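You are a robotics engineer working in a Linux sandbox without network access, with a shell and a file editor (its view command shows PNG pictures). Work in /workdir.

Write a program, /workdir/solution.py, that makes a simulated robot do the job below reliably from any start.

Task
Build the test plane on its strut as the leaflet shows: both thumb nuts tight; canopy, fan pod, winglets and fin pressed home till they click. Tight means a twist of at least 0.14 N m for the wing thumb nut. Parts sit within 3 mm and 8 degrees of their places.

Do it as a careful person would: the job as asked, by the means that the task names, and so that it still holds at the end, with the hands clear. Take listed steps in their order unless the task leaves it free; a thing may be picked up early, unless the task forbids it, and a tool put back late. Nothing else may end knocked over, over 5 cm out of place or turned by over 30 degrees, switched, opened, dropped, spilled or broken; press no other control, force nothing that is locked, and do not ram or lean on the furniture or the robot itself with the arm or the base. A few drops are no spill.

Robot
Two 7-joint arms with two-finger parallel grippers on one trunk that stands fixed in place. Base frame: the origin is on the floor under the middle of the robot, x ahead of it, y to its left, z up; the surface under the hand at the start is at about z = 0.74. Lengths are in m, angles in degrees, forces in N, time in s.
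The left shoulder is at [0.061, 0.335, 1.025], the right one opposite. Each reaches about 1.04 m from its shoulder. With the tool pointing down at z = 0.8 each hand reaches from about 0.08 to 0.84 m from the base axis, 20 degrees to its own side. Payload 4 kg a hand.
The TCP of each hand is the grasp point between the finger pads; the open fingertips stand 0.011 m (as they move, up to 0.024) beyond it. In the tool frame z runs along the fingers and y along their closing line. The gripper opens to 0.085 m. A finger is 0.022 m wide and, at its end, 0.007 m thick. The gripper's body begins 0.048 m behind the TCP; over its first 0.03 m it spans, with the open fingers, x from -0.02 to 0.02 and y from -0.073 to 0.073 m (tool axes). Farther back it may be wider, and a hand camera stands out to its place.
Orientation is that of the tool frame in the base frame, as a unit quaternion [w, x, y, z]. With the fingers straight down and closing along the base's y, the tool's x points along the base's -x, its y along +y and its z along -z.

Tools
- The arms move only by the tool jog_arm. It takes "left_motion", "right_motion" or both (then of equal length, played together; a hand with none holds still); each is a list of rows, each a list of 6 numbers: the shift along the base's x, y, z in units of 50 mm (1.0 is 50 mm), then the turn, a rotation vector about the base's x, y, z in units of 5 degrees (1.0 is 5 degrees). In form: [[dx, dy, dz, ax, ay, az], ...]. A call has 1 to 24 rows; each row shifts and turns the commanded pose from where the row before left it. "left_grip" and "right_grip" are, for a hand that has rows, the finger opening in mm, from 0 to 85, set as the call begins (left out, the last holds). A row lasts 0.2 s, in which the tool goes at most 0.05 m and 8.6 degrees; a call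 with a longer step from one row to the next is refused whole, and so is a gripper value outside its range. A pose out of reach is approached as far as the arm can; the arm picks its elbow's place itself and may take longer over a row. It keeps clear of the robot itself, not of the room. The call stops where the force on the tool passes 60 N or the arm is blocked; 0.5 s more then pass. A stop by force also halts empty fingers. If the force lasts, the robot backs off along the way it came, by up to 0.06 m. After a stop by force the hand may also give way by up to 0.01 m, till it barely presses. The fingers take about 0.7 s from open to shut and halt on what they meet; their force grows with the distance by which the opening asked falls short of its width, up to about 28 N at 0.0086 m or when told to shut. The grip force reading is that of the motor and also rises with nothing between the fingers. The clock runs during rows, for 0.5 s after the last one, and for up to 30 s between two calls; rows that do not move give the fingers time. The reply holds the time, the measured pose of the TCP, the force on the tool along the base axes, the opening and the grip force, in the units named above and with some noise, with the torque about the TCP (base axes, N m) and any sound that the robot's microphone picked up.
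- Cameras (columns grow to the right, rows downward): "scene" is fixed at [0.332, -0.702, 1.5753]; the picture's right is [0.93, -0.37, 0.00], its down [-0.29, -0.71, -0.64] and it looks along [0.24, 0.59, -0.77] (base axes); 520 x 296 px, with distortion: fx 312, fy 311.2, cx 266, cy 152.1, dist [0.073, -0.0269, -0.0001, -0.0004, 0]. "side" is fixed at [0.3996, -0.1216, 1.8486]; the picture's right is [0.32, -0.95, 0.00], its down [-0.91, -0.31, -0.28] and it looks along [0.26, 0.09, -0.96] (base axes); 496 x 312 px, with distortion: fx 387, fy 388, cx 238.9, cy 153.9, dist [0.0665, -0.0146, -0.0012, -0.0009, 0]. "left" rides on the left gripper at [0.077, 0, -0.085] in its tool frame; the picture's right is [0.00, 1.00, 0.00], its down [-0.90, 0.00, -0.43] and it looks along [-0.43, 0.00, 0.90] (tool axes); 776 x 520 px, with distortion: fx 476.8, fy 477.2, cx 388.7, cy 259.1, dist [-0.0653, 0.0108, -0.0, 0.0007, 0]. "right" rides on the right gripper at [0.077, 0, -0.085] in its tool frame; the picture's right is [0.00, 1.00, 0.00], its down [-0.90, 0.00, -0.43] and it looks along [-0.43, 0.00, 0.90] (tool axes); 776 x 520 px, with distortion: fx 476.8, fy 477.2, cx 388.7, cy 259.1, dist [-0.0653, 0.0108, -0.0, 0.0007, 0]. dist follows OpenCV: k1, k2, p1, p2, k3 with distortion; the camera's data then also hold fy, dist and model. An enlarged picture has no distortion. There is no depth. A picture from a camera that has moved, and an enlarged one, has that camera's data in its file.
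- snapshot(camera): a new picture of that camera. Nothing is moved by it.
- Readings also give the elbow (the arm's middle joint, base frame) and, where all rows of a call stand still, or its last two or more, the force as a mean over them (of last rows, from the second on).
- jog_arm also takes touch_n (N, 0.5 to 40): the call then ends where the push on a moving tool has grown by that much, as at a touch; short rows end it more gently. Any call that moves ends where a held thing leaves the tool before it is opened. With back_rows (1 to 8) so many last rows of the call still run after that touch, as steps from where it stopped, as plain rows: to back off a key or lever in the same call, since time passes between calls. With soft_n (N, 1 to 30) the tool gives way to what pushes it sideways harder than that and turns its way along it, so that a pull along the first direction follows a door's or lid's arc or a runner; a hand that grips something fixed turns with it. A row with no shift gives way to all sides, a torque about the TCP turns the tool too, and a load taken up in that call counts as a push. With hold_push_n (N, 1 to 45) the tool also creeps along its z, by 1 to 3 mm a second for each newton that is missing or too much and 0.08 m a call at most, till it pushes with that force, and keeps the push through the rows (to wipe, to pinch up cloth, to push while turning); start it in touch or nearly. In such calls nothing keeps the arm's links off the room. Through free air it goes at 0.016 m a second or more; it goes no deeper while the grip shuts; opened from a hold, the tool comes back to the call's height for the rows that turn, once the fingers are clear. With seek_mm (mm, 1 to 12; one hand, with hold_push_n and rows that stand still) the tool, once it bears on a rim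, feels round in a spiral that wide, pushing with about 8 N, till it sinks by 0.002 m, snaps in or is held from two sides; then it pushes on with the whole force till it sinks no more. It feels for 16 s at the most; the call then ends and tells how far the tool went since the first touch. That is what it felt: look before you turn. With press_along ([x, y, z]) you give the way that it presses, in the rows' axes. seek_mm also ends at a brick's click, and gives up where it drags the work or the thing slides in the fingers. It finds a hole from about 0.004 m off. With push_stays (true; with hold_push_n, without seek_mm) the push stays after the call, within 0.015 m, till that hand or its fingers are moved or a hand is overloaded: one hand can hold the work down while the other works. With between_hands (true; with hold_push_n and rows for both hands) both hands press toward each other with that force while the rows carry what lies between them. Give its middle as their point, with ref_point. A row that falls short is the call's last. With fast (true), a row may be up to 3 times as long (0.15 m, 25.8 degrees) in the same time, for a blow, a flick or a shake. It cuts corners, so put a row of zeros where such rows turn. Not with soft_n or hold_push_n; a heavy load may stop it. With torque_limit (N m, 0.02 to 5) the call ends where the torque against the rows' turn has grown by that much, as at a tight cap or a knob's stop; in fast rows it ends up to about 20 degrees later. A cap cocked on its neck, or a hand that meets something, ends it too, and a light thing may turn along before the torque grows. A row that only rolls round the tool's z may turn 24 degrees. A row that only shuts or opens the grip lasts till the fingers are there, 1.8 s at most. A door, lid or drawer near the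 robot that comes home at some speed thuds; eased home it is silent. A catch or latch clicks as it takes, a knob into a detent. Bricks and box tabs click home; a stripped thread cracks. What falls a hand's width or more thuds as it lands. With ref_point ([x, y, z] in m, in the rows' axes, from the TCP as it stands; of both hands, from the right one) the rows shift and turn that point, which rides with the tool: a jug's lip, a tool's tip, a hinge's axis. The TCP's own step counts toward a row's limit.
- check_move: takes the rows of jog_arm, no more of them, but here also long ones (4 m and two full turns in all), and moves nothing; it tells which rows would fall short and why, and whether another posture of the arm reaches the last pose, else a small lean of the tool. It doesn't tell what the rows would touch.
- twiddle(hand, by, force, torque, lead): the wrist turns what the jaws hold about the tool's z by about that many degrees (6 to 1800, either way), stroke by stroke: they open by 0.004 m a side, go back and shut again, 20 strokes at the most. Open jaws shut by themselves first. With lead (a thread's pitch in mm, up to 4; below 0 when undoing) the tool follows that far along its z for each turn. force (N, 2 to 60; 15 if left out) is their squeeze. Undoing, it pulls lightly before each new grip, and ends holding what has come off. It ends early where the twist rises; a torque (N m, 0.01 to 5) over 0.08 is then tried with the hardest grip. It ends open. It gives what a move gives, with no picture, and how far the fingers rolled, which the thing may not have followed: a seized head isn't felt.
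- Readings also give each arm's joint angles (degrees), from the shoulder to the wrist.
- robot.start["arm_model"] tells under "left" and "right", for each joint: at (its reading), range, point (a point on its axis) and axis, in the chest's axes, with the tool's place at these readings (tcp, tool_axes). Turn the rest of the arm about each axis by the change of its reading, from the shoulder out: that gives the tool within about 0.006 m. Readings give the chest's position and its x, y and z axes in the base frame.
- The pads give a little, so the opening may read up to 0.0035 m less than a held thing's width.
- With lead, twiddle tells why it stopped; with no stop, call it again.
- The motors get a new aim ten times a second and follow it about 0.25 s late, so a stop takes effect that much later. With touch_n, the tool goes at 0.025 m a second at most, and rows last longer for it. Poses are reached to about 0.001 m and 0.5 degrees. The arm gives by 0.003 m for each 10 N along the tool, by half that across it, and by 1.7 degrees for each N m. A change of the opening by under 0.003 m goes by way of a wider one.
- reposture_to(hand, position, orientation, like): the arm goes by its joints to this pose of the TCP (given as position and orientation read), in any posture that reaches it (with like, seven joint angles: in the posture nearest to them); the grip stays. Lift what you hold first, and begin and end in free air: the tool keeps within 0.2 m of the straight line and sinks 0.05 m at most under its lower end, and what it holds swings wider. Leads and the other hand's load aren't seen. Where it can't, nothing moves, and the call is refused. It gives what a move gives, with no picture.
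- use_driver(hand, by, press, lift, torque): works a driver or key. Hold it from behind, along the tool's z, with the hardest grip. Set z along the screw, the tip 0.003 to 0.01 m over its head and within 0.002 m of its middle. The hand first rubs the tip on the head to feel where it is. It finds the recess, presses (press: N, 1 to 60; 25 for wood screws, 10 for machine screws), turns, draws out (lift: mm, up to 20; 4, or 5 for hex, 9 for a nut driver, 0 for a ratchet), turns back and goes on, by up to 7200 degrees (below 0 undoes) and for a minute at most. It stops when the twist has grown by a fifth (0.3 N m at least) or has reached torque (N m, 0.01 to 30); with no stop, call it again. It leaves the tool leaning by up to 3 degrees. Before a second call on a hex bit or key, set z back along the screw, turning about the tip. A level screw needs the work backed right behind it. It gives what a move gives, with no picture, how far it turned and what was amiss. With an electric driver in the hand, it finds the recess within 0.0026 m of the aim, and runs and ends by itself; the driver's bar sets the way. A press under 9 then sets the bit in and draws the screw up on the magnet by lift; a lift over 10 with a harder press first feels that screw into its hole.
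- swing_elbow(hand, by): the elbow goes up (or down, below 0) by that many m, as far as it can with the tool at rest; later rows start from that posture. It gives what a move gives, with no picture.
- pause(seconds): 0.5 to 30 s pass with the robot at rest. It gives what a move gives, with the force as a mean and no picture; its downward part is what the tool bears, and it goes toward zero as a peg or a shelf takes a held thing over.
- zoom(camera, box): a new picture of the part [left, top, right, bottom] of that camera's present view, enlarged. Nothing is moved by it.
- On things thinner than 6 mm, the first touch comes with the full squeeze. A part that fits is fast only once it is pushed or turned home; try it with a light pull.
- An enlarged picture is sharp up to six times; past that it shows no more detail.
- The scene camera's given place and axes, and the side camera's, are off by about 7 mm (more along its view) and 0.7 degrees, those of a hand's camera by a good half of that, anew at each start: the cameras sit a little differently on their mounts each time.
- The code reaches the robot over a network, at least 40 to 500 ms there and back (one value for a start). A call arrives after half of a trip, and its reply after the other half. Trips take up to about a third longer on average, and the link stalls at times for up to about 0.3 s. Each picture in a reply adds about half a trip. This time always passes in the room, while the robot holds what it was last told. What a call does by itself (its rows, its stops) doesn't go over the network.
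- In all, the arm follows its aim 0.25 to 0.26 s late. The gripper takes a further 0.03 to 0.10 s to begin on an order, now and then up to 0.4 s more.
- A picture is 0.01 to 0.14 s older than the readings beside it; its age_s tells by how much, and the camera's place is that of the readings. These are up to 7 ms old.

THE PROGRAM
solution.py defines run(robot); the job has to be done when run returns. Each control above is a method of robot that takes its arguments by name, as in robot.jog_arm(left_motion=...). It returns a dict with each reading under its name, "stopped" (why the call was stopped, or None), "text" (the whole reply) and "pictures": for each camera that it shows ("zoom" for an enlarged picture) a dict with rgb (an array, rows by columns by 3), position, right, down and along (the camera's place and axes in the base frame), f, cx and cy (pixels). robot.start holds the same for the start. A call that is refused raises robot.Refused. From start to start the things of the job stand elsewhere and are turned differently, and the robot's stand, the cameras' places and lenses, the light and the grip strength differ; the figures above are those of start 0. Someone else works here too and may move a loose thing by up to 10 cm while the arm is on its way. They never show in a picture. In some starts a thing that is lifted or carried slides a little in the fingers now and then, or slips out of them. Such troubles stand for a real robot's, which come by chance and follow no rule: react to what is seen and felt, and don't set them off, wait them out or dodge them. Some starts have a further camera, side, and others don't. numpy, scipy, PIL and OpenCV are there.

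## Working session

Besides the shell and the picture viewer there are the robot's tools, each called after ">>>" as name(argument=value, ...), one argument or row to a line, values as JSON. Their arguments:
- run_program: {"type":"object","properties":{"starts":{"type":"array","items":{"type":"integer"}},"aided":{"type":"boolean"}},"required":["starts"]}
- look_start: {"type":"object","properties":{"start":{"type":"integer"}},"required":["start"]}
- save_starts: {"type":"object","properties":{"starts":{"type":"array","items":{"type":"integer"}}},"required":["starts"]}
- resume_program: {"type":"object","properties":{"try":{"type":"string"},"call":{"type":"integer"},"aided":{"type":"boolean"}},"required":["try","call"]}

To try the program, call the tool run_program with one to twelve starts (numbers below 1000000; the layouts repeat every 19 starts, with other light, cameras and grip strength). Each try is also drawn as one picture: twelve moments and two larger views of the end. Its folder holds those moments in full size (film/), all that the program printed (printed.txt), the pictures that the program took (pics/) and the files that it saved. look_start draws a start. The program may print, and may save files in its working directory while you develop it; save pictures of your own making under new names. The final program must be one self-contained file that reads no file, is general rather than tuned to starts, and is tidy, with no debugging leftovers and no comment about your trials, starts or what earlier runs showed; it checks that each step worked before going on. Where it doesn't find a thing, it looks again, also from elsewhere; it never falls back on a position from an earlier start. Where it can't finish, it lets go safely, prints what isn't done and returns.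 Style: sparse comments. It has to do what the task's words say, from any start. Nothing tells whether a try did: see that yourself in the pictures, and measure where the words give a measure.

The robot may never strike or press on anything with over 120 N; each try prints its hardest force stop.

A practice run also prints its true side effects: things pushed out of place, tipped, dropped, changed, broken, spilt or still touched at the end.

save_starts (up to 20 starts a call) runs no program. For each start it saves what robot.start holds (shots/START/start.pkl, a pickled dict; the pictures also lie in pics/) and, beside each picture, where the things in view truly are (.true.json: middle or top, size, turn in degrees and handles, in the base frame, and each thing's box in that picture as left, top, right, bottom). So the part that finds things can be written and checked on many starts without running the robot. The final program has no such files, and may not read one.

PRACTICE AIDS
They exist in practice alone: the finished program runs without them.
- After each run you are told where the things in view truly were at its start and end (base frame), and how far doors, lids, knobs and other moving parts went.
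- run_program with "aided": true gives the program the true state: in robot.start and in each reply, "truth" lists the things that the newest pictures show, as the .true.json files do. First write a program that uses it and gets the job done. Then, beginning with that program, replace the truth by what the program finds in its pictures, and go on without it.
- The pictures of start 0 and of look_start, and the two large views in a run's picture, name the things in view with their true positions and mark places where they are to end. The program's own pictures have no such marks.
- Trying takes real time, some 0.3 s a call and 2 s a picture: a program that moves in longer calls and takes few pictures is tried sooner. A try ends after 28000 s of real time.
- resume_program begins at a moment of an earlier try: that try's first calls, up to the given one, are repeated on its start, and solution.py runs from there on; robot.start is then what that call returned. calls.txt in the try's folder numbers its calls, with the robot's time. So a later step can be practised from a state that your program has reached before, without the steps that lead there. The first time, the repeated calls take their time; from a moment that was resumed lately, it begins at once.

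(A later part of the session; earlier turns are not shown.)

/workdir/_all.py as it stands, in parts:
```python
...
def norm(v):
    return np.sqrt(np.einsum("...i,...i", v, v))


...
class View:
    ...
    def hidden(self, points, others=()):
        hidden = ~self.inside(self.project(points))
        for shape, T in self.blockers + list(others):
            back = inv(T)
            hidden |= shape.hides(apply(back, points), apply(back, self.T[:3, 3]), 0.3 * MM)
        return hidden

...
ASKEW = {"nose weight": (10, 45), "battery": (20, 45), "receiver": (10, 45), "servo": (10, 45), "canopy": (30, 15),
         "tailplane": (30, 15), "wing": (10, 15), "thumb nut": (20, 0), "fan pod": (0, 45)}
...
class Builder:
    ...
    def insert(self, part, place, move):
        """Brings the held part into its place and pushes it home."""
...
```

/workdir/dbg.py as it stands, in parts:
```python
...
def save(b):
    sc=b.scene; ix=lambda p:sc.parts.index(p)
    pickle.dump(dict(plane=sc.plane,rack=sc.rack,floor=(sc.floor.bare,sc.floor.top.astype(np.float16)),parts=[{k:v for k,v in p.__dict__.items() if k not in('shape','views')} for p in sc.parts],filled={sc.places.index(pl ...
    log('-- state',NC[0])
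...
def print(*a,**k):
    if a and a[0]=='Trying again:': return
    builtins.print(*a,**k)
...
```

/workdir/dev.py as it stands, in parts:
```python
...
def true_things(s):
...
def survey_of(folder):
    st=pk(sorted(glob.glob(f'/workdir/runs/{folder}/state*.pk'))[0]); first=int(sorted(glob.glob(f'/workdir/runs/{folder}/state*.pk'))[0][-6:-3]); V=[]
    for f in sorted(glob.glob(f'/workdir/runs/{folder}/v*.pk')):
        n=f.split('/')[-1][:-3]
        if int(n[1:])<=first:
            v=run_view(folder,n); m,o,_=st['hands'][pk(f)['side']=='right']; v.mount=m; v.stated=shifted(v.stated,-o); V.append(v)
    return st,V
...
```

```bash
cd /workdir && sed -n 271,520p src/g_build.py; cat dbg.py; cat mk.sh; cat ed.py
```

```text
            part.hold = self.in_hand(move.hand, part, view)
        part.depth = 0.0
        self.lower(part, move)

    def aim_at(self, part, place, move, margin):
        """Measures the held part against its place; gives the pose of the tool that seats it, and the way up."""
        hand, scene = move.hand, self.scene
        between = (apply(hand.at @ part.hold, part.shape.middle) + scene.seat(place)[:3, 3]) / 2
        view = hand.picture(between, max(part.shape.radius, 0.04) + 0.02)
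        hold = self.in_hand(hand, part, view, margin)
        seat = shifted(scene.aligned(place, view, [(part.shape, hand.at @ hold)]) @ place.T, place.short * EZ) @ move.offset
        return seat @ inv(hold), seat[:3, 2]

    def insert(self, part, place, move):
        """Brings the held part into its place and pushes it home."""
        hand, travel = move.hand, place.depth - place.short
        for attempt, margin in enumerate((0.25 - 0.15 * part.fell, 0.03, 1, 0.03)):
            goal, up = self.aim_at(part, place, move, margin)
            for feel in (False, True):
                hand.line(shifted(goal, (travel + 2.5 * MM) * up), 10 * MM, rest=0, touch_n=8)
                self.still_held(hand, move.grasp.width)
                hand.line(shifted(goal, -2 * MM * up * (not place.short)), 2.5 * MM, touch_n=4)
                self.still_held(hand, move.grasp.width)
                if feel and (hand.at - goal)[:3, 3] @ up > (2 * MM if place.clicks else 0.6 * travel) and not self.clicked():
                    hand.push(-up, 8, seek_mm=2.5)
                    self.still_held(hand, move.grasp.width)
                height = (hand.at - goal)[:3, 3] @ up
                if height < 0.6 * travel or self.clicked():
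                    self.push_till_click(hand, -up, (10, 16) if place.clicks else (8,) * int(height > 1.5 * MM))
                    if self.clicked() or not place.clicks or (attempt and feel):
                        return
            hand.line(hand.within_reach(shifted(goal, (travel + 15 * MM) * EZ), 3 * MM), 10 * MM, touch_n=12)
            self.still_held(hand, move.grasp.width)
        raise Trouble(f"the {part.kind} does not go into its place")

    def mount(self, part, place, move):
        for hand in self.hands:
            hand.heard = []
        self.insert(part, place, move)
        self.leave(move.hand, move.put[0])
        if not self.finish(part, place, heading(move.offset[:3, 0]), move.hand):
            raise Trouble(f"the {part.kind} is not home")

    def clicked(self):
        return any("snap" in hand.heard for hand in self.hands)

    def push_till_click(self, hand, direction, forces):
        start = hand.at
        for force in forces:
            if not self.clicked() and (hand.at - start)[:3, 3] @ direction < 0.012:
                hand.push(direction, force)

    def over(self, point, opening):
        """The hand that gets its fingertips to the point with the least lean, and its pose."""
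        options = []
        for hand, tilt in itertools.product(self.hands, np.arange(0, 25, 0.5)):
            arm = point - hand.shoulder
            R = turn(unit(cross(arm, EZ)), tilt) @ turn(EZ, heading(arm)) @ UPRIGHT
            T = pose(point - tip_beyond(opening) * MM * R[:, 2], R)
            options.append((hand.strain(T) + tilt, hand, T))
        return min(options, key=lambda option: option[0])[1:]

    def press(self, point):
        """Presses on the point with the fingertips until there is a click."""
        hand, T = self.over(point, 1)
        self.use(hand).travel([hand.within_reach(shifted(T, 12 * MM * EZ), 3 * MM)], grip=1)
        if not hand.line(shifted(T, -4 * MM * EZ), 2 * MM, touch_n=2):
            self.push_till_click(hand, -EZ, (10, 18, 26))
        hand.line(hand.within_reach(shifted(hand.at, 0.05 * EZ)))

    def finish(self, part, place, spin=0, hand=None):
        """Makes sure that a part that was let go at its place is home; tells whether it is."""
        T = shifted(self.scene.seat(place), EZ * place.short * (part.kind == "thumb nut")) @ pose(R=turn(EZ, spin))
        home = (place.clicks and self.clicked()) or self.sits(part, place, T, hand)
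        if place.clicks:
            if not self.clicked() and part.T is not None:
                self.press(apply(part.T, np.array(place.press) * MM))
            home = self.clicked()
            if home:
                self.scene.settle(part, T, [], place.depth)
        if home:
            self.scene.fill(place, part)
            for hand in self.hands:
                hand.heard, hand.failed = [], []
        return home

    def sits(self, part, place, T, hand=None):
        """Measures the part against its base, first from where the hand is; tells whether it is at T."""
        self.scene.settle(part, T, [], place.depth)
        first = [hand.picture(part.centre, max(part.shape.radius, 0.04) + 0.02)] if hand else []
        best = None
        for view in itertools.chain(first, itertools.islice(self.close_views(part, T[:3, 1], 0, 0.3), 2)):
            found = self.scene.in_place(part, place, view)
            best = found if found is not None else best
            if found is not None and apart(found, T)[0] < 2.2 * MM and angle(found[:3, 2], T[:3, 2]) < 6:
                part.T = found
                return True
        part.T = best
        if best is None:
            part.lose(T[:3, 3])
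        return False

    def shift(self, part, place, move):
        hand, width = move.hand, move.grasp.width
        way_out = self.pick(part, move)
        start, hold = part.T, inv(hand.at) @ part.T
        if move.grasp.square:
            hold = turned(hold, swing(hold[:3, :3] @ move.grasp.T[:3, 1], EY), np.zeros(3))
            hold = shifted(hold, -EY * (hold @ move.grasp.T)[1, 3])
        part.T, part.hold = None, hold
        try:
            try:
                self.carry(hand, width, move.put[1].poses[:0:-1], way_out)
                if move.offset is None:
                    self.set_down(part, move)
                else:
                    self.mount(part, place, move)
            except Dropped:
                raise
            except Trouble:
                hand.failed.append(move.put[0].poses[0])
                if hand.holding:
                    self.carry(hand, width, move.pick[1].poses[:0:-1])
                    self.lower(part, Move(hand, move.grasp, move.pick, start, move.pick, 0))
                raise
        except Trouble as trouble:
            if hand.holding:
                if not isinstance(trouble, Dropped):
                    self.let_go(hand)
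                part.lose(hand.at[:3, 3])
                part.fell, hand.holding = True, False
            raise

    def drag(self, part, move):
        hand, (way,), (out,) = self.use(move.hand), move.pick, move.put
        part.lose(apply(move.goal, part.shape.middle))
        hand.travel(way.poses[-1:], grip=1)
        hand.failed.append(way.poses[0])
        if hand.follow([(T, 8 * MM) for T in way.poses[-2::-1]], touch_n=4) or apart(hand.at, way.poses[0])[0] < 4 * MM:
            hand.push(-EZ, 3)
            hand.line(shifted(hand.aim, (out.poses[0] - way.poses[0])[:3, 3]), 5 * MM, hold_push_n=3, press_along=[0, 0, -1])
            hand.aim = hand.at
            way = out
        hand.follow([(T, 10 * MM) for T in way.poses], touch_n=10)

    def let_go(self, hand):
        """Lowers what the hand holds until it touches, and leaves it there."""
        hand.line(shifted(hand.aim, EZ * (TABLE_Z - hand.aim[2, 3])), 10 * MM, touch_n=2)
        hand.grip(hand.opening + 12)
        hand.line(hand.overhead(hand.at))

    def tighten(self, place):
        nut, seat = self.scene.filled[place], self.scene.seat(place)
        height = max((nut.T - seat)[2, 3], 0)
        hand, T = self.over(seat[:3, 3] + (5.5 * MM + height) * EZ, NUT_WIDTH)
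        low = shifted(T, -height * EZ)
        wide, light, tight = NUT_WIDTH + 6.5, NUT_WIDTH - 3.5, False
        back = low @ pose(R=turn(EZ, -90))
        self.use(hand).travel([hand.within_reach(shifted(back, 0.035 * EZ))], grip=wide + 4)
        if not hand.line(shifted(back, height * EZ), 5 * MM, touch_n=4):
            hand.line(hand.within_reach(shifted(back, 0.06 * EZ)))
            raise Trouble("the fingers do not get round the thumb nut")
        for stroke in range(30):
            hand.home_in(shifted(back, height * EZ), 0.9 * MM)
            if not hand.roll(180, light, torque_limit=0.06) or stroke > 14:
                hand.grip(wide)
                hand.line(shifted(low, height * EZ))
                tight = hand.twist(TIGHT)
            height = max(height - THREAD_PITCH / 2, 0)
            if tight:
                break
            hand.roll(-90 - (heading((inv(low) @ hand.aim)[:3, 0]) + 135) % 360 + 135, wide)
        hand.line(hand.within_reach(shifted(hand.at, 0.06 * EZ)))
        if not (self.sits(nut, place, seat, hand) and tight):
            if nut.T is None:
                self.scene.empty(place)
            raise Trouble("a thumb nut does not get tight")
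        self.tight.add(place)

    def step(self, place):
        """One move towards filling the place."""
        scene = self.scene
        parts = [p for p in scene.parts if p.kind == place.kind and not p.mounted]
        for part in scene.parts:
            if part.T is None and (not part.sought or part is parts[0] and all(p.T is None for p in parts)):
                self.search(part)
        if place in scene.filled:
            return
        part = next((p for p in parts if p.T is not None), None)
        if part is None:
            raise Trouble(f"the {place.kind} is not to be found")
        doubtful = part.kind == "canopy" or (part.kind in LABELS and part.fell)
        if not part.studied and (doubtful or part.kind in PROPPED):
            (self.find_top if part.kind in LABELS else self.study)(part)
        choice = (part, self.planner.relay(part, place)) if doubtful and not part.studied else self.planner.choose(place)
        if not choice or not choice[1]:
            part.lose(part.centre)
            raise Trouble(f"no way to take the {place.kind}")
        if choice[1].grasp:
            self.shift(choice[0], place, choice[1])
        else:
            self.drag(*choice)

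    def next_task(self):
        nuts = [place for place in self.scene.places if place.kind == "thumb nut"]
        for place in self.scene.places:
            if place not in self.scene.filled:
                return self.step, place
            for nut in nuts[::-1] if place is nuts[-1] else ():
                if nut not in self.tight:
                    return self.tighten, nut
        return None

    def build(self):
        tries = collections.Counter()
        while task := self.next_task():
            tries[task] += 1
            if tries[task] > 14:
                raise Trouble(f"the {task[1].kind} does not get done")
            try:
                task[0](task[1])
            except Trouble as trouble:
                print("Trying again:", trouble)

    def not_done(self):
        places = self.scene.places if self.scene else leaflet()
        missing = [f"{place.kind} not mounted" for place in places if not self.scene or place not in self.scene.filled]
        return missing + ["thumb nut not tight" for place in places if place.kind == "thumb nut" and place not in self.tight]


def run(robot):
    builder = Builder(robot)
    try:
        builder.survey()
        builder.build()
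    except (Trouble, robot.Refused) as error:
        print("Giving up:", error)
    for hand in builder.hands:
        try:
            hand.travel([hand.home])
        except Trouble as trouble:
            print("Not withdrawn:", trouble)
    print("Not done: " + ", ".join(builder.not_done()) if builder.not_done() else "The test plane is built.")


# ======== development only
import pickle, os, time, glob, sys, traceback
from PIL import Image
def desc(T): return f"{np.round(T[:3,3]*1000,1)} {np.round(Rotation.from_matrix(T[:3,:3]).as_euler('ZYX',degrees=True),1)}"
np.set_printoptions(suppress=True,linewidth=200)
FAILS=collections.Counter(); MOST_FAILS=3; LOG=None; TRUTH=[None]; NC=[0]; NP=[0]; TT=[0]
def log(*a): print(*a,file=LOG,flush=True)
class Wrap:
    def __init__(s,r): s.r=r; s.start=r.start; s.Refused=r.Refused
    def __getattr__(s,n):
        f=getattr(s.r,n)
        def g(**k):
            try: r=f(**k)
            except s.Refused as e: log('!! REFUSED',n,k if n!='jog_arm' else '',e); raise
            NC[0]+=1
            if n in('snapshot','zoom'): TRUTH[0]=r.get('truth'); return r
            side=k.get('hand') or ('left' if 'left_motion' in k else 'right'); TT[0]=r['t']
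            ex=[l for l in r['text'].split('\n') if not l.startswith(('left_','right_','chest','t:','left j','right j'))]
            ex=[l.replace('the commanded pose is now the measured one','').replace("the commanded pose now lies on the row's line, as far along as the tool got",'').replace('the force on the tool changed by as much as was asked','TOUCH') for l in ex]
            o={a:(len(b) if 'motion' in a else np.round(b,2).tolist() if a!='hand' else '') for a,b in k.items() if a not in('like','orientation','position','hand')}
            w,x,y,z=r[side+'_orientation']; R=Rotation.from_quat([x,y,z,w]).as_matrix()
            log(f"#{NC[0]} t{r['t']:.0f} {n[:4]} {side[0]}",' '.join(f"{a.split('_')[-1] if a.startswith(side) else a}={b}" for a,b in o.items()),'->',np.round(np.array(r[side+'_position'])*1000,1),f"tilt{angle(R[:,2],-EZ):.0f}",'F',r[side+'_ft_force'],f"w{r[side+'_grip_width']*1000:.1f}",'J',np.round(r[side+'_joint angles'])[[2,6]],*ex)
            return r
        return g
_picture=Hand.picture
def picture(self,target=None,radius=0.0):
    v=_picture(self,target,radius); NP[0]+=1; v.name=f'v{NC[0]:03d}'
    Image.fromarray(v.rgb).save(v.name+'.jpg',quality=93)
    pickle.dump(dict(position=v.stated[:3,3],right=v.stated[:3,0],down=v.stated[:3,1],along=v.stated[:3,2],f=v.f[0],fy=v.f[1],cx=v.c[0],cy=v.c[1],dist=v.dist,mount=v.mount.copy(),tool=self.at,opening=self.opening,side=self.side,truth=TRUTH[0]),open(v.name+'.pk','wb'))
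    log(f'#{NC[0]} picture',v.name,'zoom' if target is not None else 'wide'); return v
Hand.picture=picture
_fit=fit_edges; FITS=[]
def kind_of(shape): return next((k for k,s in SHAPES.items() if s is shape),'fuselage' if shape is FUSELAGE else 'rack' if shape is RACK else 'joined')
def fit_edges(views,shape,T,*a,**k):
    f=_fit(views,shape,T,*a,**k); who=[sys._getframe(i).f_code.co_name for i in (1,2,3)]
    if who[0]=='<genexpr>' and who[1]=='in_hand' or who[0] in('rated','attempt'): return f
    if 'recognise' not in who and 'find_rack' not in who and len(views):
        d=inv(T)@f.T
        log('   fit',who[who[0]=='refit'],kind_of(shape),f'score {f.score:.2f} n{f.count}','moved',np.round(d[:3,3]*1000,1),np.round(rotvec(d[:3,:3]),1))
        FITS.append((views[0].name,kind_of(shape),T,f.T,who[who[0]=='refit'])); pickle.dump(FITS,open('fits.pk','wb'))
    return f
_like=likeness
def likeness(*a,**k):
    r=_like(*a,**k)
    if sys._getframe(1).f_code.co_name in('check','in_place','find_racked'): log('   alike',round(r[0],2),round(r[1]/MM**2))
    return r
_rec=Scene.recognise
def recognise(self,part,views,*a,**k):
    t=time.process_time(); r=_rec(self,part,views,*a,**k); log('  recognise',part.kind,len(views),a,k,part.T is not None and desc(part.T),f'{time.process_time()-t:.1f}s'); return r
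Scene.recognise=recognise
_sg=Scene.sightings
def sightings(self,part,rays,earlier):
    r=_sg(self,part,rays,earlier); log('  sightings',part.kind,len(rays),len(earlier),[np.round(p*1000).tolist() for p in r[:4]],'true',truth_of(part.kind,part.last_seen if part.last_seen is not None else EZ)); return r
Scene.sightings=sightings
_gu=Scene.guesses
def guesses(self,part,point,views):
    t=time.process_time(); r=_gu(self,part,point,views); log('  guesses',np.round(point*1000),[[round(float(s),2) for s,_ in x[:2]] for x in r],f'{time.process_time()-t:.1f}s'); return r
Scene.guesses=guesses
_id=Scene.identify
def identify(self,part,point,views):
    t=time.process_time(); _id(self,part,point,views); t=time.process_time()-t; ok=part.T is not None; gs=[pose(point-part.shape.middle)]; T=part.T if ok else gs[0]
    pickle.dump(dict(kind=part.kind,index=self.parts.index(part),point=point,guesses=gs,views=[v.name for v in views],T=part.T,things=[(kind_of(s),P) for s,P in self.things([part])]),open(f'ident{NC[0]:03d}.pk','wb'))
    f=_fit(views,part.shape,T,np.full(6,1e-6),[0.7],self.things([part])); c=apply(T,part.shape.middle)
    log('== FOUND' if ok else '!! NOT IDENTIFIED',part.kind,np.round(c*1000,1),'up',np.round(T[2,:3],2),f'tilt {angle(T[:3,2],EZ):.0f} score {f.score:.2f} alike {_like(self.sights(part,views,c[2]),part.shape,T,False)[0]:.2f} {t:.1f}s','true',truth_of(part.kind,c))
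Scene.identify=identify
_ft=Builder.find_top
def find_top(self,part):
    _ft(self,part); log('== TOP',part.studied,np.round(part.T[2,:3],2),truth_of(part.kind,part.centre))
Builder.find_top=find_top
_fin=Builder.finish
def finish(self,part,place,*a,**k):
    r=_fin(self,part,place,*a,**k); log('== DONE' if r else '!! NOT DONE',part.kind); return r
Builder.finish=finish
_pr=Builder.press
def press(self,point): log('== PRESS'); return _pr(self,point)
Builder.press=press
_shift=Builder.shift
def shift(self,part,place,move):
    t=lambda w:f"{angle(w.poses[0][:3,2],-EZ):.0f}"
    log('== MOVE',part.kind,move.hand.side,'relay' if move.offset is None else 'mount',f'w{move.grasp.width:.0f} sq{move.grasp.square} tilt {t(move.pick[0])}/{t(move.put[0])} cost {move.cost:.1f} from',desc(part.T),'to',desc(move.goal))
    try: return _shift(self,part,place,move)
    except Trouble as e: log('!! TROUBLE',e); raise
Builder.shift=shift
_ver=Builder.sits
def sits(self,part,place,*a,**k):
    r=_ver(self,part,place,*a,**k)
    log('== SITS' if r else '!! NOT SITS',part.kind,part.T is not None and desc(inv(self.scene.seat(place))@part.T),truth_of(part.kind,self.scene.seat(place)[:3,3])); return r
Builder.sits=sits
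TRUE_NAMES={'battery':'flight battery','servo':'tail servo','wing':'main wing','fin':'tail fin','thumb nut':'wing thumb nut'}
def truth_of(kind,near):
    ts=[t for t in TRUTH[0] or [] if t['name']==TRUE_NAMES.get(kind,kind)]
    if not ts: return None
    t=min(ts,key=lambda t:norm(np.array(t['centre'])-near)); return t['centre'],t['yaw'],t['tilt']
_inh=Builder.in_hand
def in_hand(self,hand,part,view,*a):
    hold=part.hold; h=_inh(self,hand,part,view,*a); d=h@inv(hold); c=apply(hold,part.shape.middle); slid=abs((apply(d,c)-c)[2])>0.6*MM or (norm(rotvec(d[:3,:3]))>3.5)
    t=truth_of(part.kind,apply(hand.at,c)); e=t and (np.round((apply(inv(hand.at),np.array(t[0])-hand.offset)-c)*1000,1).tolist(),t[2],round(angle((hand.at@hold)[:3,2],EZ)))
    log('   hold',part.kind,'!! SLID' if slid else '',np.round((apply(d,c)-c)*1000,1),np.round(rotvec(d[:3,:3]),1),'true',e)
    FITS.append((view.name,part.kind,hand.at@hold,hand.at@h,'in_hand'))
    return h
Builder.in_hand=in_hand
def save(b):
    sc=b.scene; ix=lambda p:sc.parts.index(p)
    pickle.dump(dict(plane=sc.plane,rack=sc.rack,floor=(sc.floor.bare,sc.floor.top.astype(np.float16)),parts=[{k:v for k,v in p.__dict__.items() if k not in('shape','views')} for p in sc.parts],filled={sc.places.index(pl):ix(p) for pl,p in sc.filled.items()},tight=[sc.places.index(p) for p in b.tight],hands=[(h.mount,h.offset,h.aim) for h in b.hands],traces=[(kind_of(s),T) for s,T in sc.traces]),open(f'state{NC[0]:03d}.pk','wb'))
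    log('-- state',NC[0])
_step=Builder.step
def step(self,place):
    if STOP_AT and place.kind==STOP_AT: raise SystemExit
    save(self)
    try: return _step(self,place)
    except Trouble as e:
        log('!! step',e); FAILS[place]+=1+2*('not to be found' in str(e))
        if FAILS[place]>=MOST_FAILS: give_up(self,place)
        raise
Builder.step=step
def give_up(b,place): raise SystemExit
_tighten=Builder.tighten
def tighten(self,place):
    save(self); log('== TIGHTEN')
    try: return _tighten(self,place)
    except Trouble as e:
        log('!! tighten',e); FAILS[place]+=1
        if FAILS[place]>=MOST_FAILS: raise SystemExit
        raise
Builder.tighten=tighten
def restore(b,path):
    d=pickle.load(open(path,'rb')); sc=b.scene=Scene(d['plane'],leaflet()); sc.rack=d['rack']
    sc.floor=Floor([],[]); sc.floor.bare=d['floor'][0]; sc.floor.top=np.where(d['floor'][1]<0.745,TABLE_Z,d['floor'][1].astype(float))
    for p,x in zip(sc.parts,d['parts']): p.__dict__.update(x)
    sc.filled={sc.places[i]:sc.parts[j] for i,j in d['filled'].items()}; b.tight={sc.places[i] for i in d['tight']}
    sc.traces=[(SHAPES[k],T) for k,T in d['traces']]
    for h,(m,o,a) in zip(b.hands,d['hands']): h.mount[:]=m; h.offset=o; h.take(h.reply); h.aim=h.at
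    b.planner=Planner(sc,b.hands); b.map_floor=lambda:None
import builtins
def print(*a,**k):
    if a and a[0]=='Trying again:': return
    builtins.print(*a,**k)
_run=run; _init=Hand.__init__
def run(robot):
    global LOG
    LOG=open('log.txt','w'); robot=Wrap(robot)
    if RESUME:
        folder,call=RESUME; NC[0]=call
        st=pickle.load(open(f"/workdir/shots/{int(folder.split('start')[1])%19}/start.pkl",'rb'))
        Hand.__init__=lambda s,r,side,start:_init(s,r,side,st)
        Builder.survey=lambda b:restore(b,f'/workdir/runs/{folder}/state{call:03d}.pk')
    try: _run(robot)
    except SystemExit: print('stopped on purpose')
    except Exception: log(traceback.format_exc()); print(traceback.format_exc()[-600:])
    print('sim time',TT[0],'calls',NC[0],'pictures',NP[0],'cpu',round(time.process_time()))
_drag=Builder.drag
def drag(self,part,move):
    log('== DRAG',part.kind,move.hand.side,desc(part.T),'to',desc(move.goal),'tool',desc(move.pick[0].poses[0])); return _drag(self,part,move)
Builder.drag=drag
#!/bin/bash
# mk.sh [RESUME expr] [STOP_AT expr] [extra files]
cd /workdir; r=${1:-None}; s=${2:-None}; shift; shift; (cat src/*.py dbg.py; echo "RESUME=$r; STOP_AT=$s"; cat /dev/null "$@") > solution.py; python3 -c "import solution"; python3 -m pyflakes solution.py 2>/dev/null | head; date
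def sub(f,a,b):
    f='/workdir/'+f
    s=open(f).read(); assert s.count(a)==1,(f,a[:60],s.count(a)); open(f,'w').write(s.replace(a,b))
def cut(f,a,z,b):
    """replace from a up to (not including) z"""
    f='/workdir/'+f
    s=open(f).read(); assert s.count(a)==1,(f,a[:60],s.count(a)); i=s.index(a); j=s.index(z,i+1) if z else len(s); open(f,'w').write(s[:i]+b+s[j:])
```

```bash
cd /workdir && ls runs | tail -12; grep -h -o 'heard: [a-z ,]*' runs/*/log.txt | sort | uniq -c | sort -rn | head -20; grep -n -B6 -A4 'pop' runs/033_start55/log.txt | cut -c1-230 | head -60
```

```text
028_start44
028_start47
029_start38
030_start38
031_start38
032_start47
032_start49
033_start51
033_start52
033_start53
033_start55
033_start56
     41 heard: snap stopped in row 
     24 heard: thud
     12 heard: snap
      4 heard: snap hardest press of base, trunk or arm so far
      3 heard: thud stopped in row 
      2 heard: thud, thud
      1 heard: pop
643-   hold winglet !! SLID [ 0.4 -0.9 -1.9] [-1.2  0.7 -0.3] true ([1.9, -0.7, -3.0], 0, 2)
644-   fit aligned wing score 0.81 n99 moved [0.4 0.2 0. ] [-0.  -0.  -0.1]
645-#406 t973 jog_ r touch_n=8 motion=2 -> [814.6 -30.6 873.1] tilt29 F [-0.3, 0.2, 0.0] w21.7 J [ 4. -9.]
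646-#407 t974 jog_ r touch_n=4 motion=6 -> [814.7 -30.1 872. ] tilt29 F [-0.2, -0.5, 1.8] w21.7 J [ 4. -9.] stopped in row 4 (right hand): TOUCH; 
647-#408 t975 jog_ r touch_n=8 motion=1 -> [813.  -29.9 871.9] tilt29 F [0.1, 0.6, -1.0] w21.7 J [ 4. -9.]
648-#409 t977 jog_ r touch_n=4 motion=6 -> [812.3 -28.5 865. ] tilt28 F [0.1, 0.8, -5.8] w21.7 J [ 4. -9.] heard: snap stopped in row 4 (right hand): TOUCH; 
649:#410 t978 jog_ r motion=1 grip=30.0 -> [813.3 -29.3 869.9] tilt29 F [0.7, -0.1, 0.7] w30.4 J [ 3. -8.] heard: pop
650-#411 t980 jog_ r motion=6 -> [794.7 -57.9 935.9] tilt29 F [-0.2, 0.5, 0.5] w30.4 J [ 4. -8.]
651-== DONE winglet
652--- state 411
653-== MOVE winglet right mount w4 sqTrue tilt 0/1 cost 0.0 from [ 722.8 -284.5  751. ] [90.  0.  0.] to [533.9 -11.2 825.2] [90.2 -1.4  0.1]
```

```bash
cd /workdir && grep -h 'snap\|pop' runs/03[23]*/log.txt | cut -c1-220; cat party.py; cat /tmp/s1.py; cat dev.py
```

```text
#152 t318 jog_ l touch_n=4 motion=10 -> [625.1 234.  846.4] tilt0 F [0.6, 0.1, 0.0] w38.8 J [-10.  75.] heard: snap stopped in row 10 (left hand): TOUCH; 
#341 t792 jog_ l touch_n=4 motion=6 -> [765.1 139.4 862.7] tilt21 F [0.4, -1.3, 0.9] w4.1 J [  0. -95.] heard: snap stopped in row 6 (left hand): TOUCH; 
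#359 t828 jog_ r hold_push_n=8 press_along=[-0.0, -0.01, -1.0] seek_mm=2.5 motion=6 -> [483.4 133.9 865. ] tilt0 F [0.8, 0.1, 0.2] w4.0 J [-9. 39.] the right tool went since the first touch: [-0.0014, -0.003, -0.0068] he
#395 t897 jog_ l touch_n=2 motion=10 -> [623.4 138.3 904. ] tilt0 F [0.1, 0.7, 0.6] w0.0 J [-1. -0.] heard: snap stopped in row 9 (left hand): TOUCH; 
#424 t952 jog_ r touch_n=4 motion=8 -> [625.1 -46.1 865.5] tilt0 F [-1.5, 0.1, 0.4] w4.3 J [-14.  57.] heard: snap stopped in row 8 (right hand): TOUCH; 
#151 t358 jog_ l touch_n=4 motion=10 -> [625.  133.  845.8] tilt0 F [0.6, 1.1, 0.0] w39.0 J [   2. -108.] heard: snap stopped in row 10 (left hand): TOUCH; 
#371 t975 jog_ r touch_n=4 motion=6 -> [762.1  23.8 865.8] tilt23 F [-2.4, -0.3, 3.1] w21.4 J [  5. -16.] heard: snap
#385 t1006 jog_ r touch_n=4 motion=6 -> [483.3  33.  864. ] tilt1 F [-0.2, -2.8, 2.3] w4.3 J [-1. 48.] heard: snap stopped in row 5 (right hand): TOUCH; 
#399 t1040 jog_ r touch_n=4 motion=7 -> [624.3  38.4 880.3] tilt1 F [-0.9, -1.4, 0.5] w30.2 J [-16.  51.] heard: snap stopped in row 7 (right hand): TOUCH; 
#430 t1112 jog_ r hold_push_n=10 press_along=[0.0, -0.01, -1.0] motion=6 -> [ 625.1 -147.9  865.2] tilt0 F [-0.5, -1.3, 9.3] w4.1 J [-0. 72.] heard: snap
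#131 t289 jog_ l touch_n=4 motion=10 -> [625.   34.5 847.2] tilt0 F [1.3, -1.2, -1.7] w38.7 J [-12.  57.] heard: snap stopped in row 10 (left hand): TOUCH; 
#364 t853 jog_ r touch_n=4 motion=6 -> [765.3 -70.6 862.2] tilt25 F [0.7, 0.9, 2.9] w4.0 J [-3. 81.] heard: snap
#378 t878 jog_ r touch_n=4 motion=6 -> [483.4 -63.2 863.6] tilt0 F [1.8, 0.9, -2.8] w3.7 J [ 4. 61.] heard: snap stopped in row 6 (right hand): TOUCH; 
#395 t910 jog_ r hold_push_n=8 press_along=[0.0, -0.0, -1.0] seek_mm=2.5 motion=6 -> [624.8 -59.4 879. ] tilt1 F [0.4, -0.4, -0.3] w29.5 J [-14.  58.] the right tool went since the first touch: [-0.0001, -0.0012, -0.0071
#427 t964 jog_ r touch_n=4 motion=8 -> [ 624.9 -245.7  866. ] tilt0 F [0.4, -1.9, -0.1] w3.9 J [-2. 81.] heard: snap stopped in row 8 (right hand): TOUCH; 
#386 t991 jog_ l touch_n=4 motion=10 -> [624.9  84.5 846.6] tilt0 F [2.0, 0.3, 0.2] w38.8 J [   2. -112.] heard: snap stopped in row 10 (left hand): TOUCH; 
#148 t340 jog_ l hold_push_n=10 press_along=[0.0, -0.0, -1.0] motion=6 -> [675.2  81.5 845. ] tilt0 F [-1.8, -2.5, 9.9] w38.6 J [   2. -111.] heard: snap
#409 t977 jog_ r touch_n=4 motion=6 -> [812.3 -28.5 865. ] tilt28 F [0.1, 0.8, -5.8] w21.7 J [ 4. -9.] heard: snap stopped in row 4 (right hand): TOUCH; 
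#410 t978 jog_ r motion=1 grip=30.0 -> [813.3 -29.3 869.9] tilt29 F [0.7, -0.1, 0.7] w30.4 J [ 3. -8.] heard: pop
#424 t1004 jog_ r hold_push_n=10 press_along=[-0.0, 0.02, -1.0] motion=6 -> [534.  -17.  864.8] tilt1 F [-2.4, -1.5, 9.3] w3.7 J [ 4. 61.] heard: snap
#442 t1040 jog_ r hold_push_n=8 press_along=[-0.0, 0.02, -1.0] seek_mm=2.5 motion=6 -> [674.7  -9.6 879.2] tilt1 F [-0.2, -0.7, 0.9] w29.8 J [  14. -113.] the right tool went since the first touch: [-0.0007, 0.0042, -0.0
#473 t1098 jog_ r hold_push_n=10 press_along=[0.0, 0.0, -1.0] motion=6 -> [ 675.1 -196.5  865.5] tilt0 F [-4.2, 0.1, 9.6] w4.0 J [-2. 77.] heard: snap
#136 t304 jog_ l touch_n=4 motion=10 -> [624.9 133.7 846.7] tilt0 F [0.4, 1.1, -1.8] w38.6 J [   2. -108.] heard: snap stopped in row 10 (left hand): TOUCH; 
#353 t853 jog_ r hold_push_n=8 press_along=[-0.0, 0.0, -1.0] seek_mm=2.5 motion=6 -> [763.5  23.1 866.9] tilt25 F [1.1, -0.3, 0.2] w20.9 J [  3. -14.] the right tool went since the first touch: [-0.0007, -0.0008, -0.0047
#367 t880 jog_ r touch_n=4 motion=6 -> [484.6  35.3 865.7] tilt0 F [1.8, 1.2, 0.3] w4.1 J [-3. 48.] heard: snap stopped in row 5 (right hand): TOUCH; 
#384 t911 jog_ r hold_push_n=8 press_along=[-0.0, 0.0, -1.0] seek_mm=2.5 motion=6 -> [625.6  40.4 880.2] tilt0 F [0.8, 0.4, 0.7] w30.0 J [-4. 56.] the right tool went since the first touch: [-0.0006, -0.0022, -0.0091] he
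#415 t966 jog_ r touch_n=4 motion=8 -> [ 625.  -146.2  866.7] tilt0 F [-0.8, -1.0, -1.6] w4.2 J [-3. 71.] heard: snap stopped in row 8 (right hand): TOUCH; 
import random
MOST_FAILS=4; DROPPED=set(); CUR=[None]; SKIP={'wing','tailplane'}
_sh2=Builder.shift
def shift(self,part,place,move):
    CUR[0]=part if move.offset is not None or part.kind==place.kind else None
    return _sh2(self,part,place,move)
Builder.shift=shift
_carry=Builder.carry
def carry(self,hand,width,way_in,way_out=()):
    p=CUR[0]
    if p is not None and p not in DROPPED and p.kind not in SKIP and not p.fell and len(way_out):
        DROPPED.add(p); start,end=hand.overhead(way_out[-1]),hand.overhead(way_in[0]); route=hand.crossing(start,end)
        k=int(random.Random(int(hand.at[0,3]*1e4)).random()*max(len(route)-3,1))
        hand.follow([(T,15*MM) for T in way_out]+[(start,35*MM)]+[(T,48*MM) for T in route[:k]],rest=0)
        hand.follow([(T,48*MM) for T in route[k:k+3]],grip=width+8,rest=0)
        log('== DROP',p.kind,desc(hand.at)); raise Dropped('party')
    return _carry(self,hand,width,way_in,way_out)
Builder.carry=carry
def give_up(b,place):
    log('!! GIVE UP',place.kind)
    if place.kind in SKIP: raise SystemExit
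    p=[p for p in b.scene.parts if p.kind==place.kind and not p.mounted]; p=([q for q in p if q.fell] or p)[0]
    if p.T is None: p.T=pose([2,2,0])
    b.scene.fill(place,p); b.tight.add(place)
Builder.tighten=lambda b,place:b.tight.add(place)
import sys; sys.path.insert(0,'/workdir')
from dev import *
ims=[]
for folder,kind,c in (('028_start38','nose weight',[0.581,-0.482,0.751]),('033_start52','servo',[0.43,-0.482,0.755])):
    st,V=survey_of(folder); sc=scene_of(st); c=np.array(c)
    part=[p for p in sc.parts if p.kind==kind and p.T is None][0]
    for v in V:
        px=v.project(c)
        if v.inside(px):
            free=v.uncovered(sc.things())
            bl=[(round(a/part.shape.size,2),np.round(p*1000)) for a,p in blobs(v,free,{s.colour for s in part.shape.solids},TABLE_Z+12*MM) if norm(p-c)<0.03]
            print(folder,v.name,np.round(px),v.hidden(c[None]),bl,norm(c-st['plane'][:3,3]))
            x,y=px.astype(int); im=Image.fromarray(v.rgb).crop((x-40,y-40,x+40,y+40)).resize((240,240),Image.NEAREST)
            pal=np.array([[60,140,140],[255,255,255],[40,40,40],[200,170,100],[0,0,150],[0,200,0],[255,0,0],[255,128,0],[255,255,0]],np.uint8)
            ims+=[im,Image.fromarray(pal[v.colours]).crop((x-40,y-40,x+40,y+40)).resize((240,240),Image.NEAREST)]
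stack(ims,cols=6)
import os; os.environ['OMP_NUM_THREADS']=os.environ['OPENBLAS_NUM_THREADS']='1'
import glob,pickle,sys,time
from PIL import Image, ImageDraw
def load(upto='z'):
    g={}
    src=''.join(open(f).read() for f in sorted(glob.glob('/workdir/src/*.py')) if f.split('/')[-1][0]<=upto)
    (not os.path.exists('/workdir/_all.py') or open('/workdir/_all.py').read()!=src) and open('/workdir/_all.py','w').write(src)
load()
from _all import *
def pk(f): return pickle.load(open(f,'rb'))
def overlay(view,items,crop=True,size=600,others=(),gain=1.3):
    pts=[]
    for shape,T in items:
        s=shape.seen_edges(apply(inv(T),view.T[:3,3])); X=apply(T,shape.at[s]); X=X[~view.hidden(X,others)]
        pts.append(view.project(X))
    pts=np.vstack(pts)
    if crop and len(pts): lo=np.maximum(pts.min(0)-12,0).astype(int); hi=np.minimum(pts.max(0)+12,view.size).astype(int)
    else: lo=np.zeros(2,int); hi=view.size
    sc=size/max(hi-lo)
    im=Image.fromarray(np.clip(view.rgb[lo[1]:hi[1],lo[0]:hi[0]]*float(gain),0,255).astype(np.uint8)).resize(tuple(((hi-lo)*sc).astype(int)),Image.BICUBIC)
    d=ImageDraw.Draw(im)
    for p in (pts-lo+0.5)*sc-0.5: d.rectangle([p[0]-0.5,p[1]-0.5,p[0]+0.5,p[1]+0.5],fill=(255,0,255))
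    return im
def stack(ims,out='/workdir/pics/m.png',cols=3):
    W=max(i.width for i in ims); rows=[ims[i:i+cols] for i in range(0,len(ims),cols)]
    im=Image.new('RGB',(max(sum(i.width for i in r) for r in rows),sum(max(i.height for i in r) for r in rows))); y=0
    for r in rows:
        x=0
        for i in r: im.paste(i,(x,y)); x+=i.width
        y+=max(i.height for i in r)
    im.save(out)
def desc(T): return f"{np.round(T[:3,3]*1000,2)} ypr {np.round(Rotation.from_matrix(T[:3,:3]).as_euler('ZYX',degrees=True),2)}"
def rect(view,T,ra,rb,res=0.1,grid=5,gain=1.3):
    """picture rectified on the xy plane of pose T (mm)"""
    A=np.arange(ra[0],ra[1],res); B=np.arange(rb[1],rb[0],-res)
    X=np.stack(np.broadcast_arrays(A[None,:],B[:,None],0.),-1)*MM
    uv=view.project(apply(T,X)).astype(np.float32)
    im=Image.fromarray(np.clip(cv2.remap(view.rgb,uv[...,0],uv[...,1],cv2.INTER_CUBIC)*gain,0,255).astype(np.uint8))
    d=ImageDraw.Draw(im)
    for g in np.arange(np.ceil(ra[0]/grid),ra[1]/grid)*grid:
        x=(g-ra[0])/res; d.text((x-3,0),f'{g:.0f}',fill=(255,255,0))
        for h in np.arange(np.ceil(rb[0]/grid),rb[1]/grid)*grid:
            y=(rb[1]-h)/res; d.line([x-2,y,x+2,y],fill=(255,0,255)); d.line([x,y-2,x,y+2],fill=(255,0,255))
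    for h in np.arange(np.ceil(rb[0]/grid),rb[1]/grid)*grid: d.text((0,(rb[1]-h)/res-5),f'{h:.0f}',fill=(255,255,0))
    return im
def fit_dims(build,P,groups,reach=1.0,free=None,prior=1.5):
    """one Gauss-Newton step on the dimensions P; groups: (views,T)"""
    from scipy.spatial import cKDTree
    shape=build(**P); keys=[k for k in P if free is None or k in free]
    D=[]
    for k in keys:
        s2=build(**{**P,k:P[k]+0.02})
        key=lambda s:np.c_[s.at*1000,3*np.abs(s.along),2*(s.n1+s.n2)]
        j=cKDTree(key(s2)).query(key(shape))[1]
        d=(s2.at[j]-shape.at); d-=s2.along[j]*(d*s2.along[j]).sum(1)[:,None]; d/=0.02
        d[norm(d)>3*MM]=0; D.append(d)
    rows=[]; n=len(keys); ng=len(groups)
    for gi,(views,T,slack) in enumerate(groups):
        for v in views:
            e=find_edges(v,shape,T,reach*MM)
            if e is None: continue
            J=np.stack([((v.project(e["at"]+1e-4*a)-e["pixels"])*e["normal"]).sum(1) for a in np.eye(3)],1)/1e-4/e['scale']
            A=np.zeros((len(J),n+6*ng))
            A[:,:n]=np.stack([((d[e['seen']]@T[:3,:3].T)*J).sum(1) for d in D],1)*prior
            A[:,n+6*gi:n+6*gi+6]=np.c_[J,np.cross(e['at']-T[:3,3],J)]*slack
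            rows.append(np.c_[A,e['offset']/e['scale'],e['strength']])
    rows=np.vstack(rows); A,r,s=rows[:,:-2],rows[:,-2],rows[:,-1]; step=np.zeros(A.shape[1])
    for width in np.array([.8,.5,.35,.3,.3])*reach*MM:
        w=s/(1+((r-A@step)/width)**2)**2/(0.5*MM)**2
        step=np.linalg.solve(A.T@(A*w[:,None])+np.eye(len(step)),A.T@(w*r))
    return {**P,**{k:round(float(P[k]+prior*step[i]),2) for i,k in enumerate(keys)}}
def fingers(pic):
    R=Rotation.from_quat(np.roll(pic['quat'],-1)).as_matrix()
    return [(FING,pose(pic['tcp'],R))]
FING=Shape([box(15,(39,60),(-60,14)),box(15,(-60,-39),(-60,14))])
import json
NAMES={'nose weight':'nose weight','flight battery':'battery','receiver':'receiver','tail servo':'servo','main wing':'wing','tailplane':'tailplane','aerial':'aerial','canopy':'canopy','fan pod':'fan pod','tail fin':'fin','wing thumb nut':'thumb nut','winglet':'winglet'}
def load_views(folder,pat='*'):
    mounts={'left':np.eye(4),'right':np.eye(4)}; V={}
    for f in sorted(glob.glob(f'{folder}/{pat}.pkl')):
        n=f.split('/')[-1][:-4]
        if not n.startswith(('left','right')): continue
        d=pk(f); v=View(d,mounts[n.split('_')[0]]); v.tool=d['tool']; v.blockers=[(gripper(round(d['opening']),False),d['tool'])]; V[n]=v
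    return V
def true_things(s):
    best=[]
    for f in glob.glob(f'/workdir/shots/{s%19}/pics/*.true.json'):
        t=json.load(open(f))['things']
        if len(t)>len(best): best=t
    out=[]
    for t in best:
        if t['name'] in NAMES:
            n=NAMES[t['name']]; R=turn(EZ,t['yaw']+180); out.append((n,pose(np.array(t['centre'])-R@SHAPES[n].middle,R),t['tilt']))
    fin=[t for t in best if 'fin' in t['name']][0]['centre']
    return out,pose([fin[0]+0.04,fin[1]+0.278,0.82],turn(EZ,90))
def run_view(folder,name):
    d=pk(f'/workdir/runs/{folder}/{name}.pk'); d['rgb']=np.array(Image.open(f'/workdir/runs/{folder}/{name}.jpg'))
    v=View(d,d['mount']); v.blockers=[(gripper(round(d['opening']),False),d['tool'])]; v.tool=d['tool']; v.name=name; return v
def run_fits(folder,name): return [f for f in pk(f'/workdir/runs/{folder}/fits.pk') if f[0]==name]
def shape_of(k): return FUSELAGE if k in('joined','fuselage') else RACK if k=='rack' else SHAPES[k]
def survey_of(folder):
    st=pk(sorted(glob.glob(f'/workdir/runs/{folder}/state*.pk'))[0]); first=int(sorted(glob.glob(f'/workdir/runs/{folder}/state*.pk'))[0][-6:-3]); V=[]
    for f in sorted(glob.glob(f'/workdir/runs/{folder}/v*.pk')):
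        n=f.split('/')[-1][:-3]
        if int(n[1:])<=first:
            v=run_view(folder,n); m,o,_=st['hands'][pk(f)['side']=='right']; v.mount=m; v.stated=shifted(v.stated,-o); V.append(v)
    return st,V
def scene_of(st):
    sc=Scene(st['plane'],leaflet()); sc.rack=st['rack']
    sc.floor=Floor([],[]); sc.floor.bare=st['floor'][0]; sc.floor.top=np.where(st['floor'][1]<0.745,TABLE_Z,st['floor'][1].astype(float))
    for p,x in zip(sc.parts,st['parts']): p.__dict__.update(x)
    sc.filled={sc.places[i]:sc.parts[j] for i,j in st['filled'].items()}; return sc
```

```bash
cd /workdir && grep -n -B8 -A8 'REFUSED' runs/033_start53/log.txt | cut -c1-330 | head -70; grep -c REFUSED runs/*/log.txt | grep -v ':0'
```

```text
219-#128 t295 jog_ r motion=6 -> [324.4 -47.6 829. ] tilt25 F [0.0, -0.2, 0.3] w46.6 J [41. 90.]
220-#129 picture v129 zoom
221-   fit check servo score 0.85 n245 moved [-0.1 -0.   0.2] [ 0. -0. -0.]
222-   alike 0.89 771
223-#130 t299 jog_ r touch_n=4 motion=9 -> [348.1 -35.2 770.5] tilt25 F [0.1, -0.2, -0.7] w46.6 J [47. 96.]
224-#131 t300 jog_ r touch_n=4 motion=2 -> [349.7 -34.  765.6] tilt25 F [0.1, 0.1, -0.3] w46.6 J [47. 97.]
225-#132 t302 jog_ r motion=3 grip=0.0 -> [349.5 -34.1 765.8] tilt25 F [-0.3, -1.4, 0.1] w32.0 J [47. 97.]
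226-#133 t305 jog_ r motion=8 -> [349.4 -33.3 970.3] tilt25 F [-0.3, 0.3, -0.6] w32.0 J [-22. 132.]
227:!! REFUSED reposture_to {'hand': 'right', 'position': [0.44019304414890637, -0.06001308856843392, 0.97], 'orientation': [np.float64(-0.37992819659091526), np.float64(0.5963678105290182), np.float64(0.5963678105290181), np.float64(0.3799281965909152)], 'like': [-1.4800696331196246, 33.12006323847696, 0.0, 118.42223759254159, 
228-#134 t306 jog_ r motion=1 -> [350.3 -34.3 970.5] tilt25 F [-0.4, -0.1, 0.5] w32.0 J [-22. 131.]
229-#135 t307 repo r  -> [350.2 -34.2 969.8] tilt25 F [0.3, -0.2, -0.7] w32.0 J [ -3. 136.]
230-#136 t309 jog_ r motion=8 -> [350.3 -33.8 784. ] tilt25 F [0.0, 0.0, -0.4] w32.0 J [ 36. 109.]
231-#137 t310 jog_ r touch_n=2 motion=3 -> [349.3 -34.9 771.3] tilt25 F [-1.4, -0.5, -1.1] w32.0 J [ 38. 110.]
232-#138 t312 jog_ r touch_n=1.5 motion=7 -> [349.1 -34.2 765.9] tilt25 F [0.1, 0.1, -0.2] w32.0 J [ 38. 110.] stopped in row 6 (right hand): TOUCH; 
233-#139 t313 jog_ r motion=1 grip=46.0 -> [349.1 -34.3 765.9] tilt25 F [-0.4, -0.9, -0.4] w46.0 J [ 38. 110.]
234-#140 t315 jog_ r motion=6 -> [322.  -47.7 829.1] tilt25 F [-0.4, 0.7, -0.7] w46.0 J [ 35. 109.]
235-#141 picture v141 zoom
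--
244-#144 t320 jog_ r motion=6 -> [323.2 -47.6 829.6] tilt25 F [-0.4, 0.5, -0.9] w46.0 J [40. 92.]
245-#145 picture v145 zoom
246-   fit check servo score 0.86 n243 moved [-0.1 -0.   0.1] [ 0.   0.1 -0. ]
247-   alike 0.9 769
248-#146 t325 jog_ r touch_n=4 motion=9 -> [348.  -35.9 770.6] tilt25 F [0.7, -0.4, -0.8] w46.0 J [46. 98.]
249-#147 t326 jog_ r touch_n=4 motion=2 -> [349.8 -35.1 765.8] tilt25 F [-0.3, 0.0, 0.4] w46.0 J [46. 98.]
250-#148 t327 jog_ r motion=3 grip=0.0 -> [349.5 -34.9 766. ] tilt25 F [-0.9, 0.7, 0.1] w32.0 J [46. 97.]
251-#149 t330 jog_ r motion=8 -> [348.3 -35.5 970.4] tilt25 F [-1.1, -0.6, -0.1] w32.0 J [-19. 131.]
252:!! REFUSED reposture_to {'hand': 'right', 'position': [0.4099361056315988, -0.09740244298480824, 0.97], 'orientation': [np.float64(-0.46531511027177885), np.float64(0.42169572290644286), np.float64(0.7303984174084459), np.float64(0.2686498041734119)], 'like': [-1.1254521456175404, 42.10319353667306, 0.0, 96.59216236016411, 1
253-#150 t331 jog_ r motion=1 -> [350.1 -34.8 970. ] tilt25 F [0.5, 0.4, 0.1] w32.0 J [-19. 132.]
254-#151 t333 repo r  -> [349.4 -34.6 969.6] tilt25 F [0.2, 0.0, -0.4] w32.0 J [ -3. 136.]
255-#152 t335 jog_ r motion=8 -> [349.5 -34.1 785.1] tilt25 F [0.0, 0.1, 0.1] w32.0 J [ 37. 108.]
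256-#153 t336 jog_ r touch_n=2 motion=3 -> [349.  -34.7 771.2] tilt25 F [-0.2, 0.0, -0.7] w32.0 J [ 38. 109.]
257-#154 t338 jog_ r touch_n=1.5 motion=7 -> [348.9 -34.4 765.8] tilt25 F [0.2, 0.1, -0.5] w32.0 J [ 38. 109.] stopped in row 7 (right hand): TOUCH; 
258-#155 t339 jog_ r motion=1 grip=46.0 -> [348.9 -34.3 765.8] tilt25 F [-0.3, 0.4, 0.0] w46.0 J [ 38. 109.]
259-#156 t341 jog_ r motion=6 -> [322.1 -46.7 829.7] tilt25 F [-0.4, -0.3, -0.3] w46.0 J [ 35. 107.]
260-#157 picture v157 zoom
runs/033_start53/log.txt:2
```

```bash
cd /workdir && cat > /tmp/cov.py <<'E'
import sys; sys.path.insert(0,'/workdir')
from dev import *
P=[]
for s in range(19):
    th,plane=true_things(s)
    for n,T,t in th: P.append((s,n,*(T[:2,3]-[0,plane[1,3]]),plane[1,3],norm(T[:2,3]-plane[:2,3])))
a=np.array([p[2:] for p in P]); print(a.min(0),a.max(0))
im=Image.new('RGB',(1400,800),'white'); d=ImageDraw.Draw(im)
st,V=survey_of('033_start52'); py=st['plane'][1,3]
X,Y=np.meshgrid(np.arange(0.2,1.0,0.01),np.arange(-0.7,0.7,0.01),indexing='ij'); G=np.c_[X.ravel(),Y.ravel()+py,np.full(X.size,0.75)]
cnt=sum(~v.hidden(G) for v in V)
for g,c in zip(G,cnt):
    x,y=(0.7-(g[1]-py))*1000,(1.0-g[0])*1000; d.rectangle([x-5,y-5,x+5,y+5],fill=[(255,120,120),(255,220,150),(220,255,200),(180,230,180)][min(c,3)])
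for p in P:
    x,y=(0.7-p[3])*1000,(1.0-p[2])*1000; d.ellipse([x-3,y-3,x+3,y+3],fill='black' if p[1] in ASKEW else 'blue')
im.save('/workdir/pics/m.png'); print(py,len(V))
E
python3 /tmp/cov.py
```

```text
[ 0.356      -0.501      -0.109       0.08006248] [0.899    0.422    0.441    0.511619]
-0.009757739014803824 14
```

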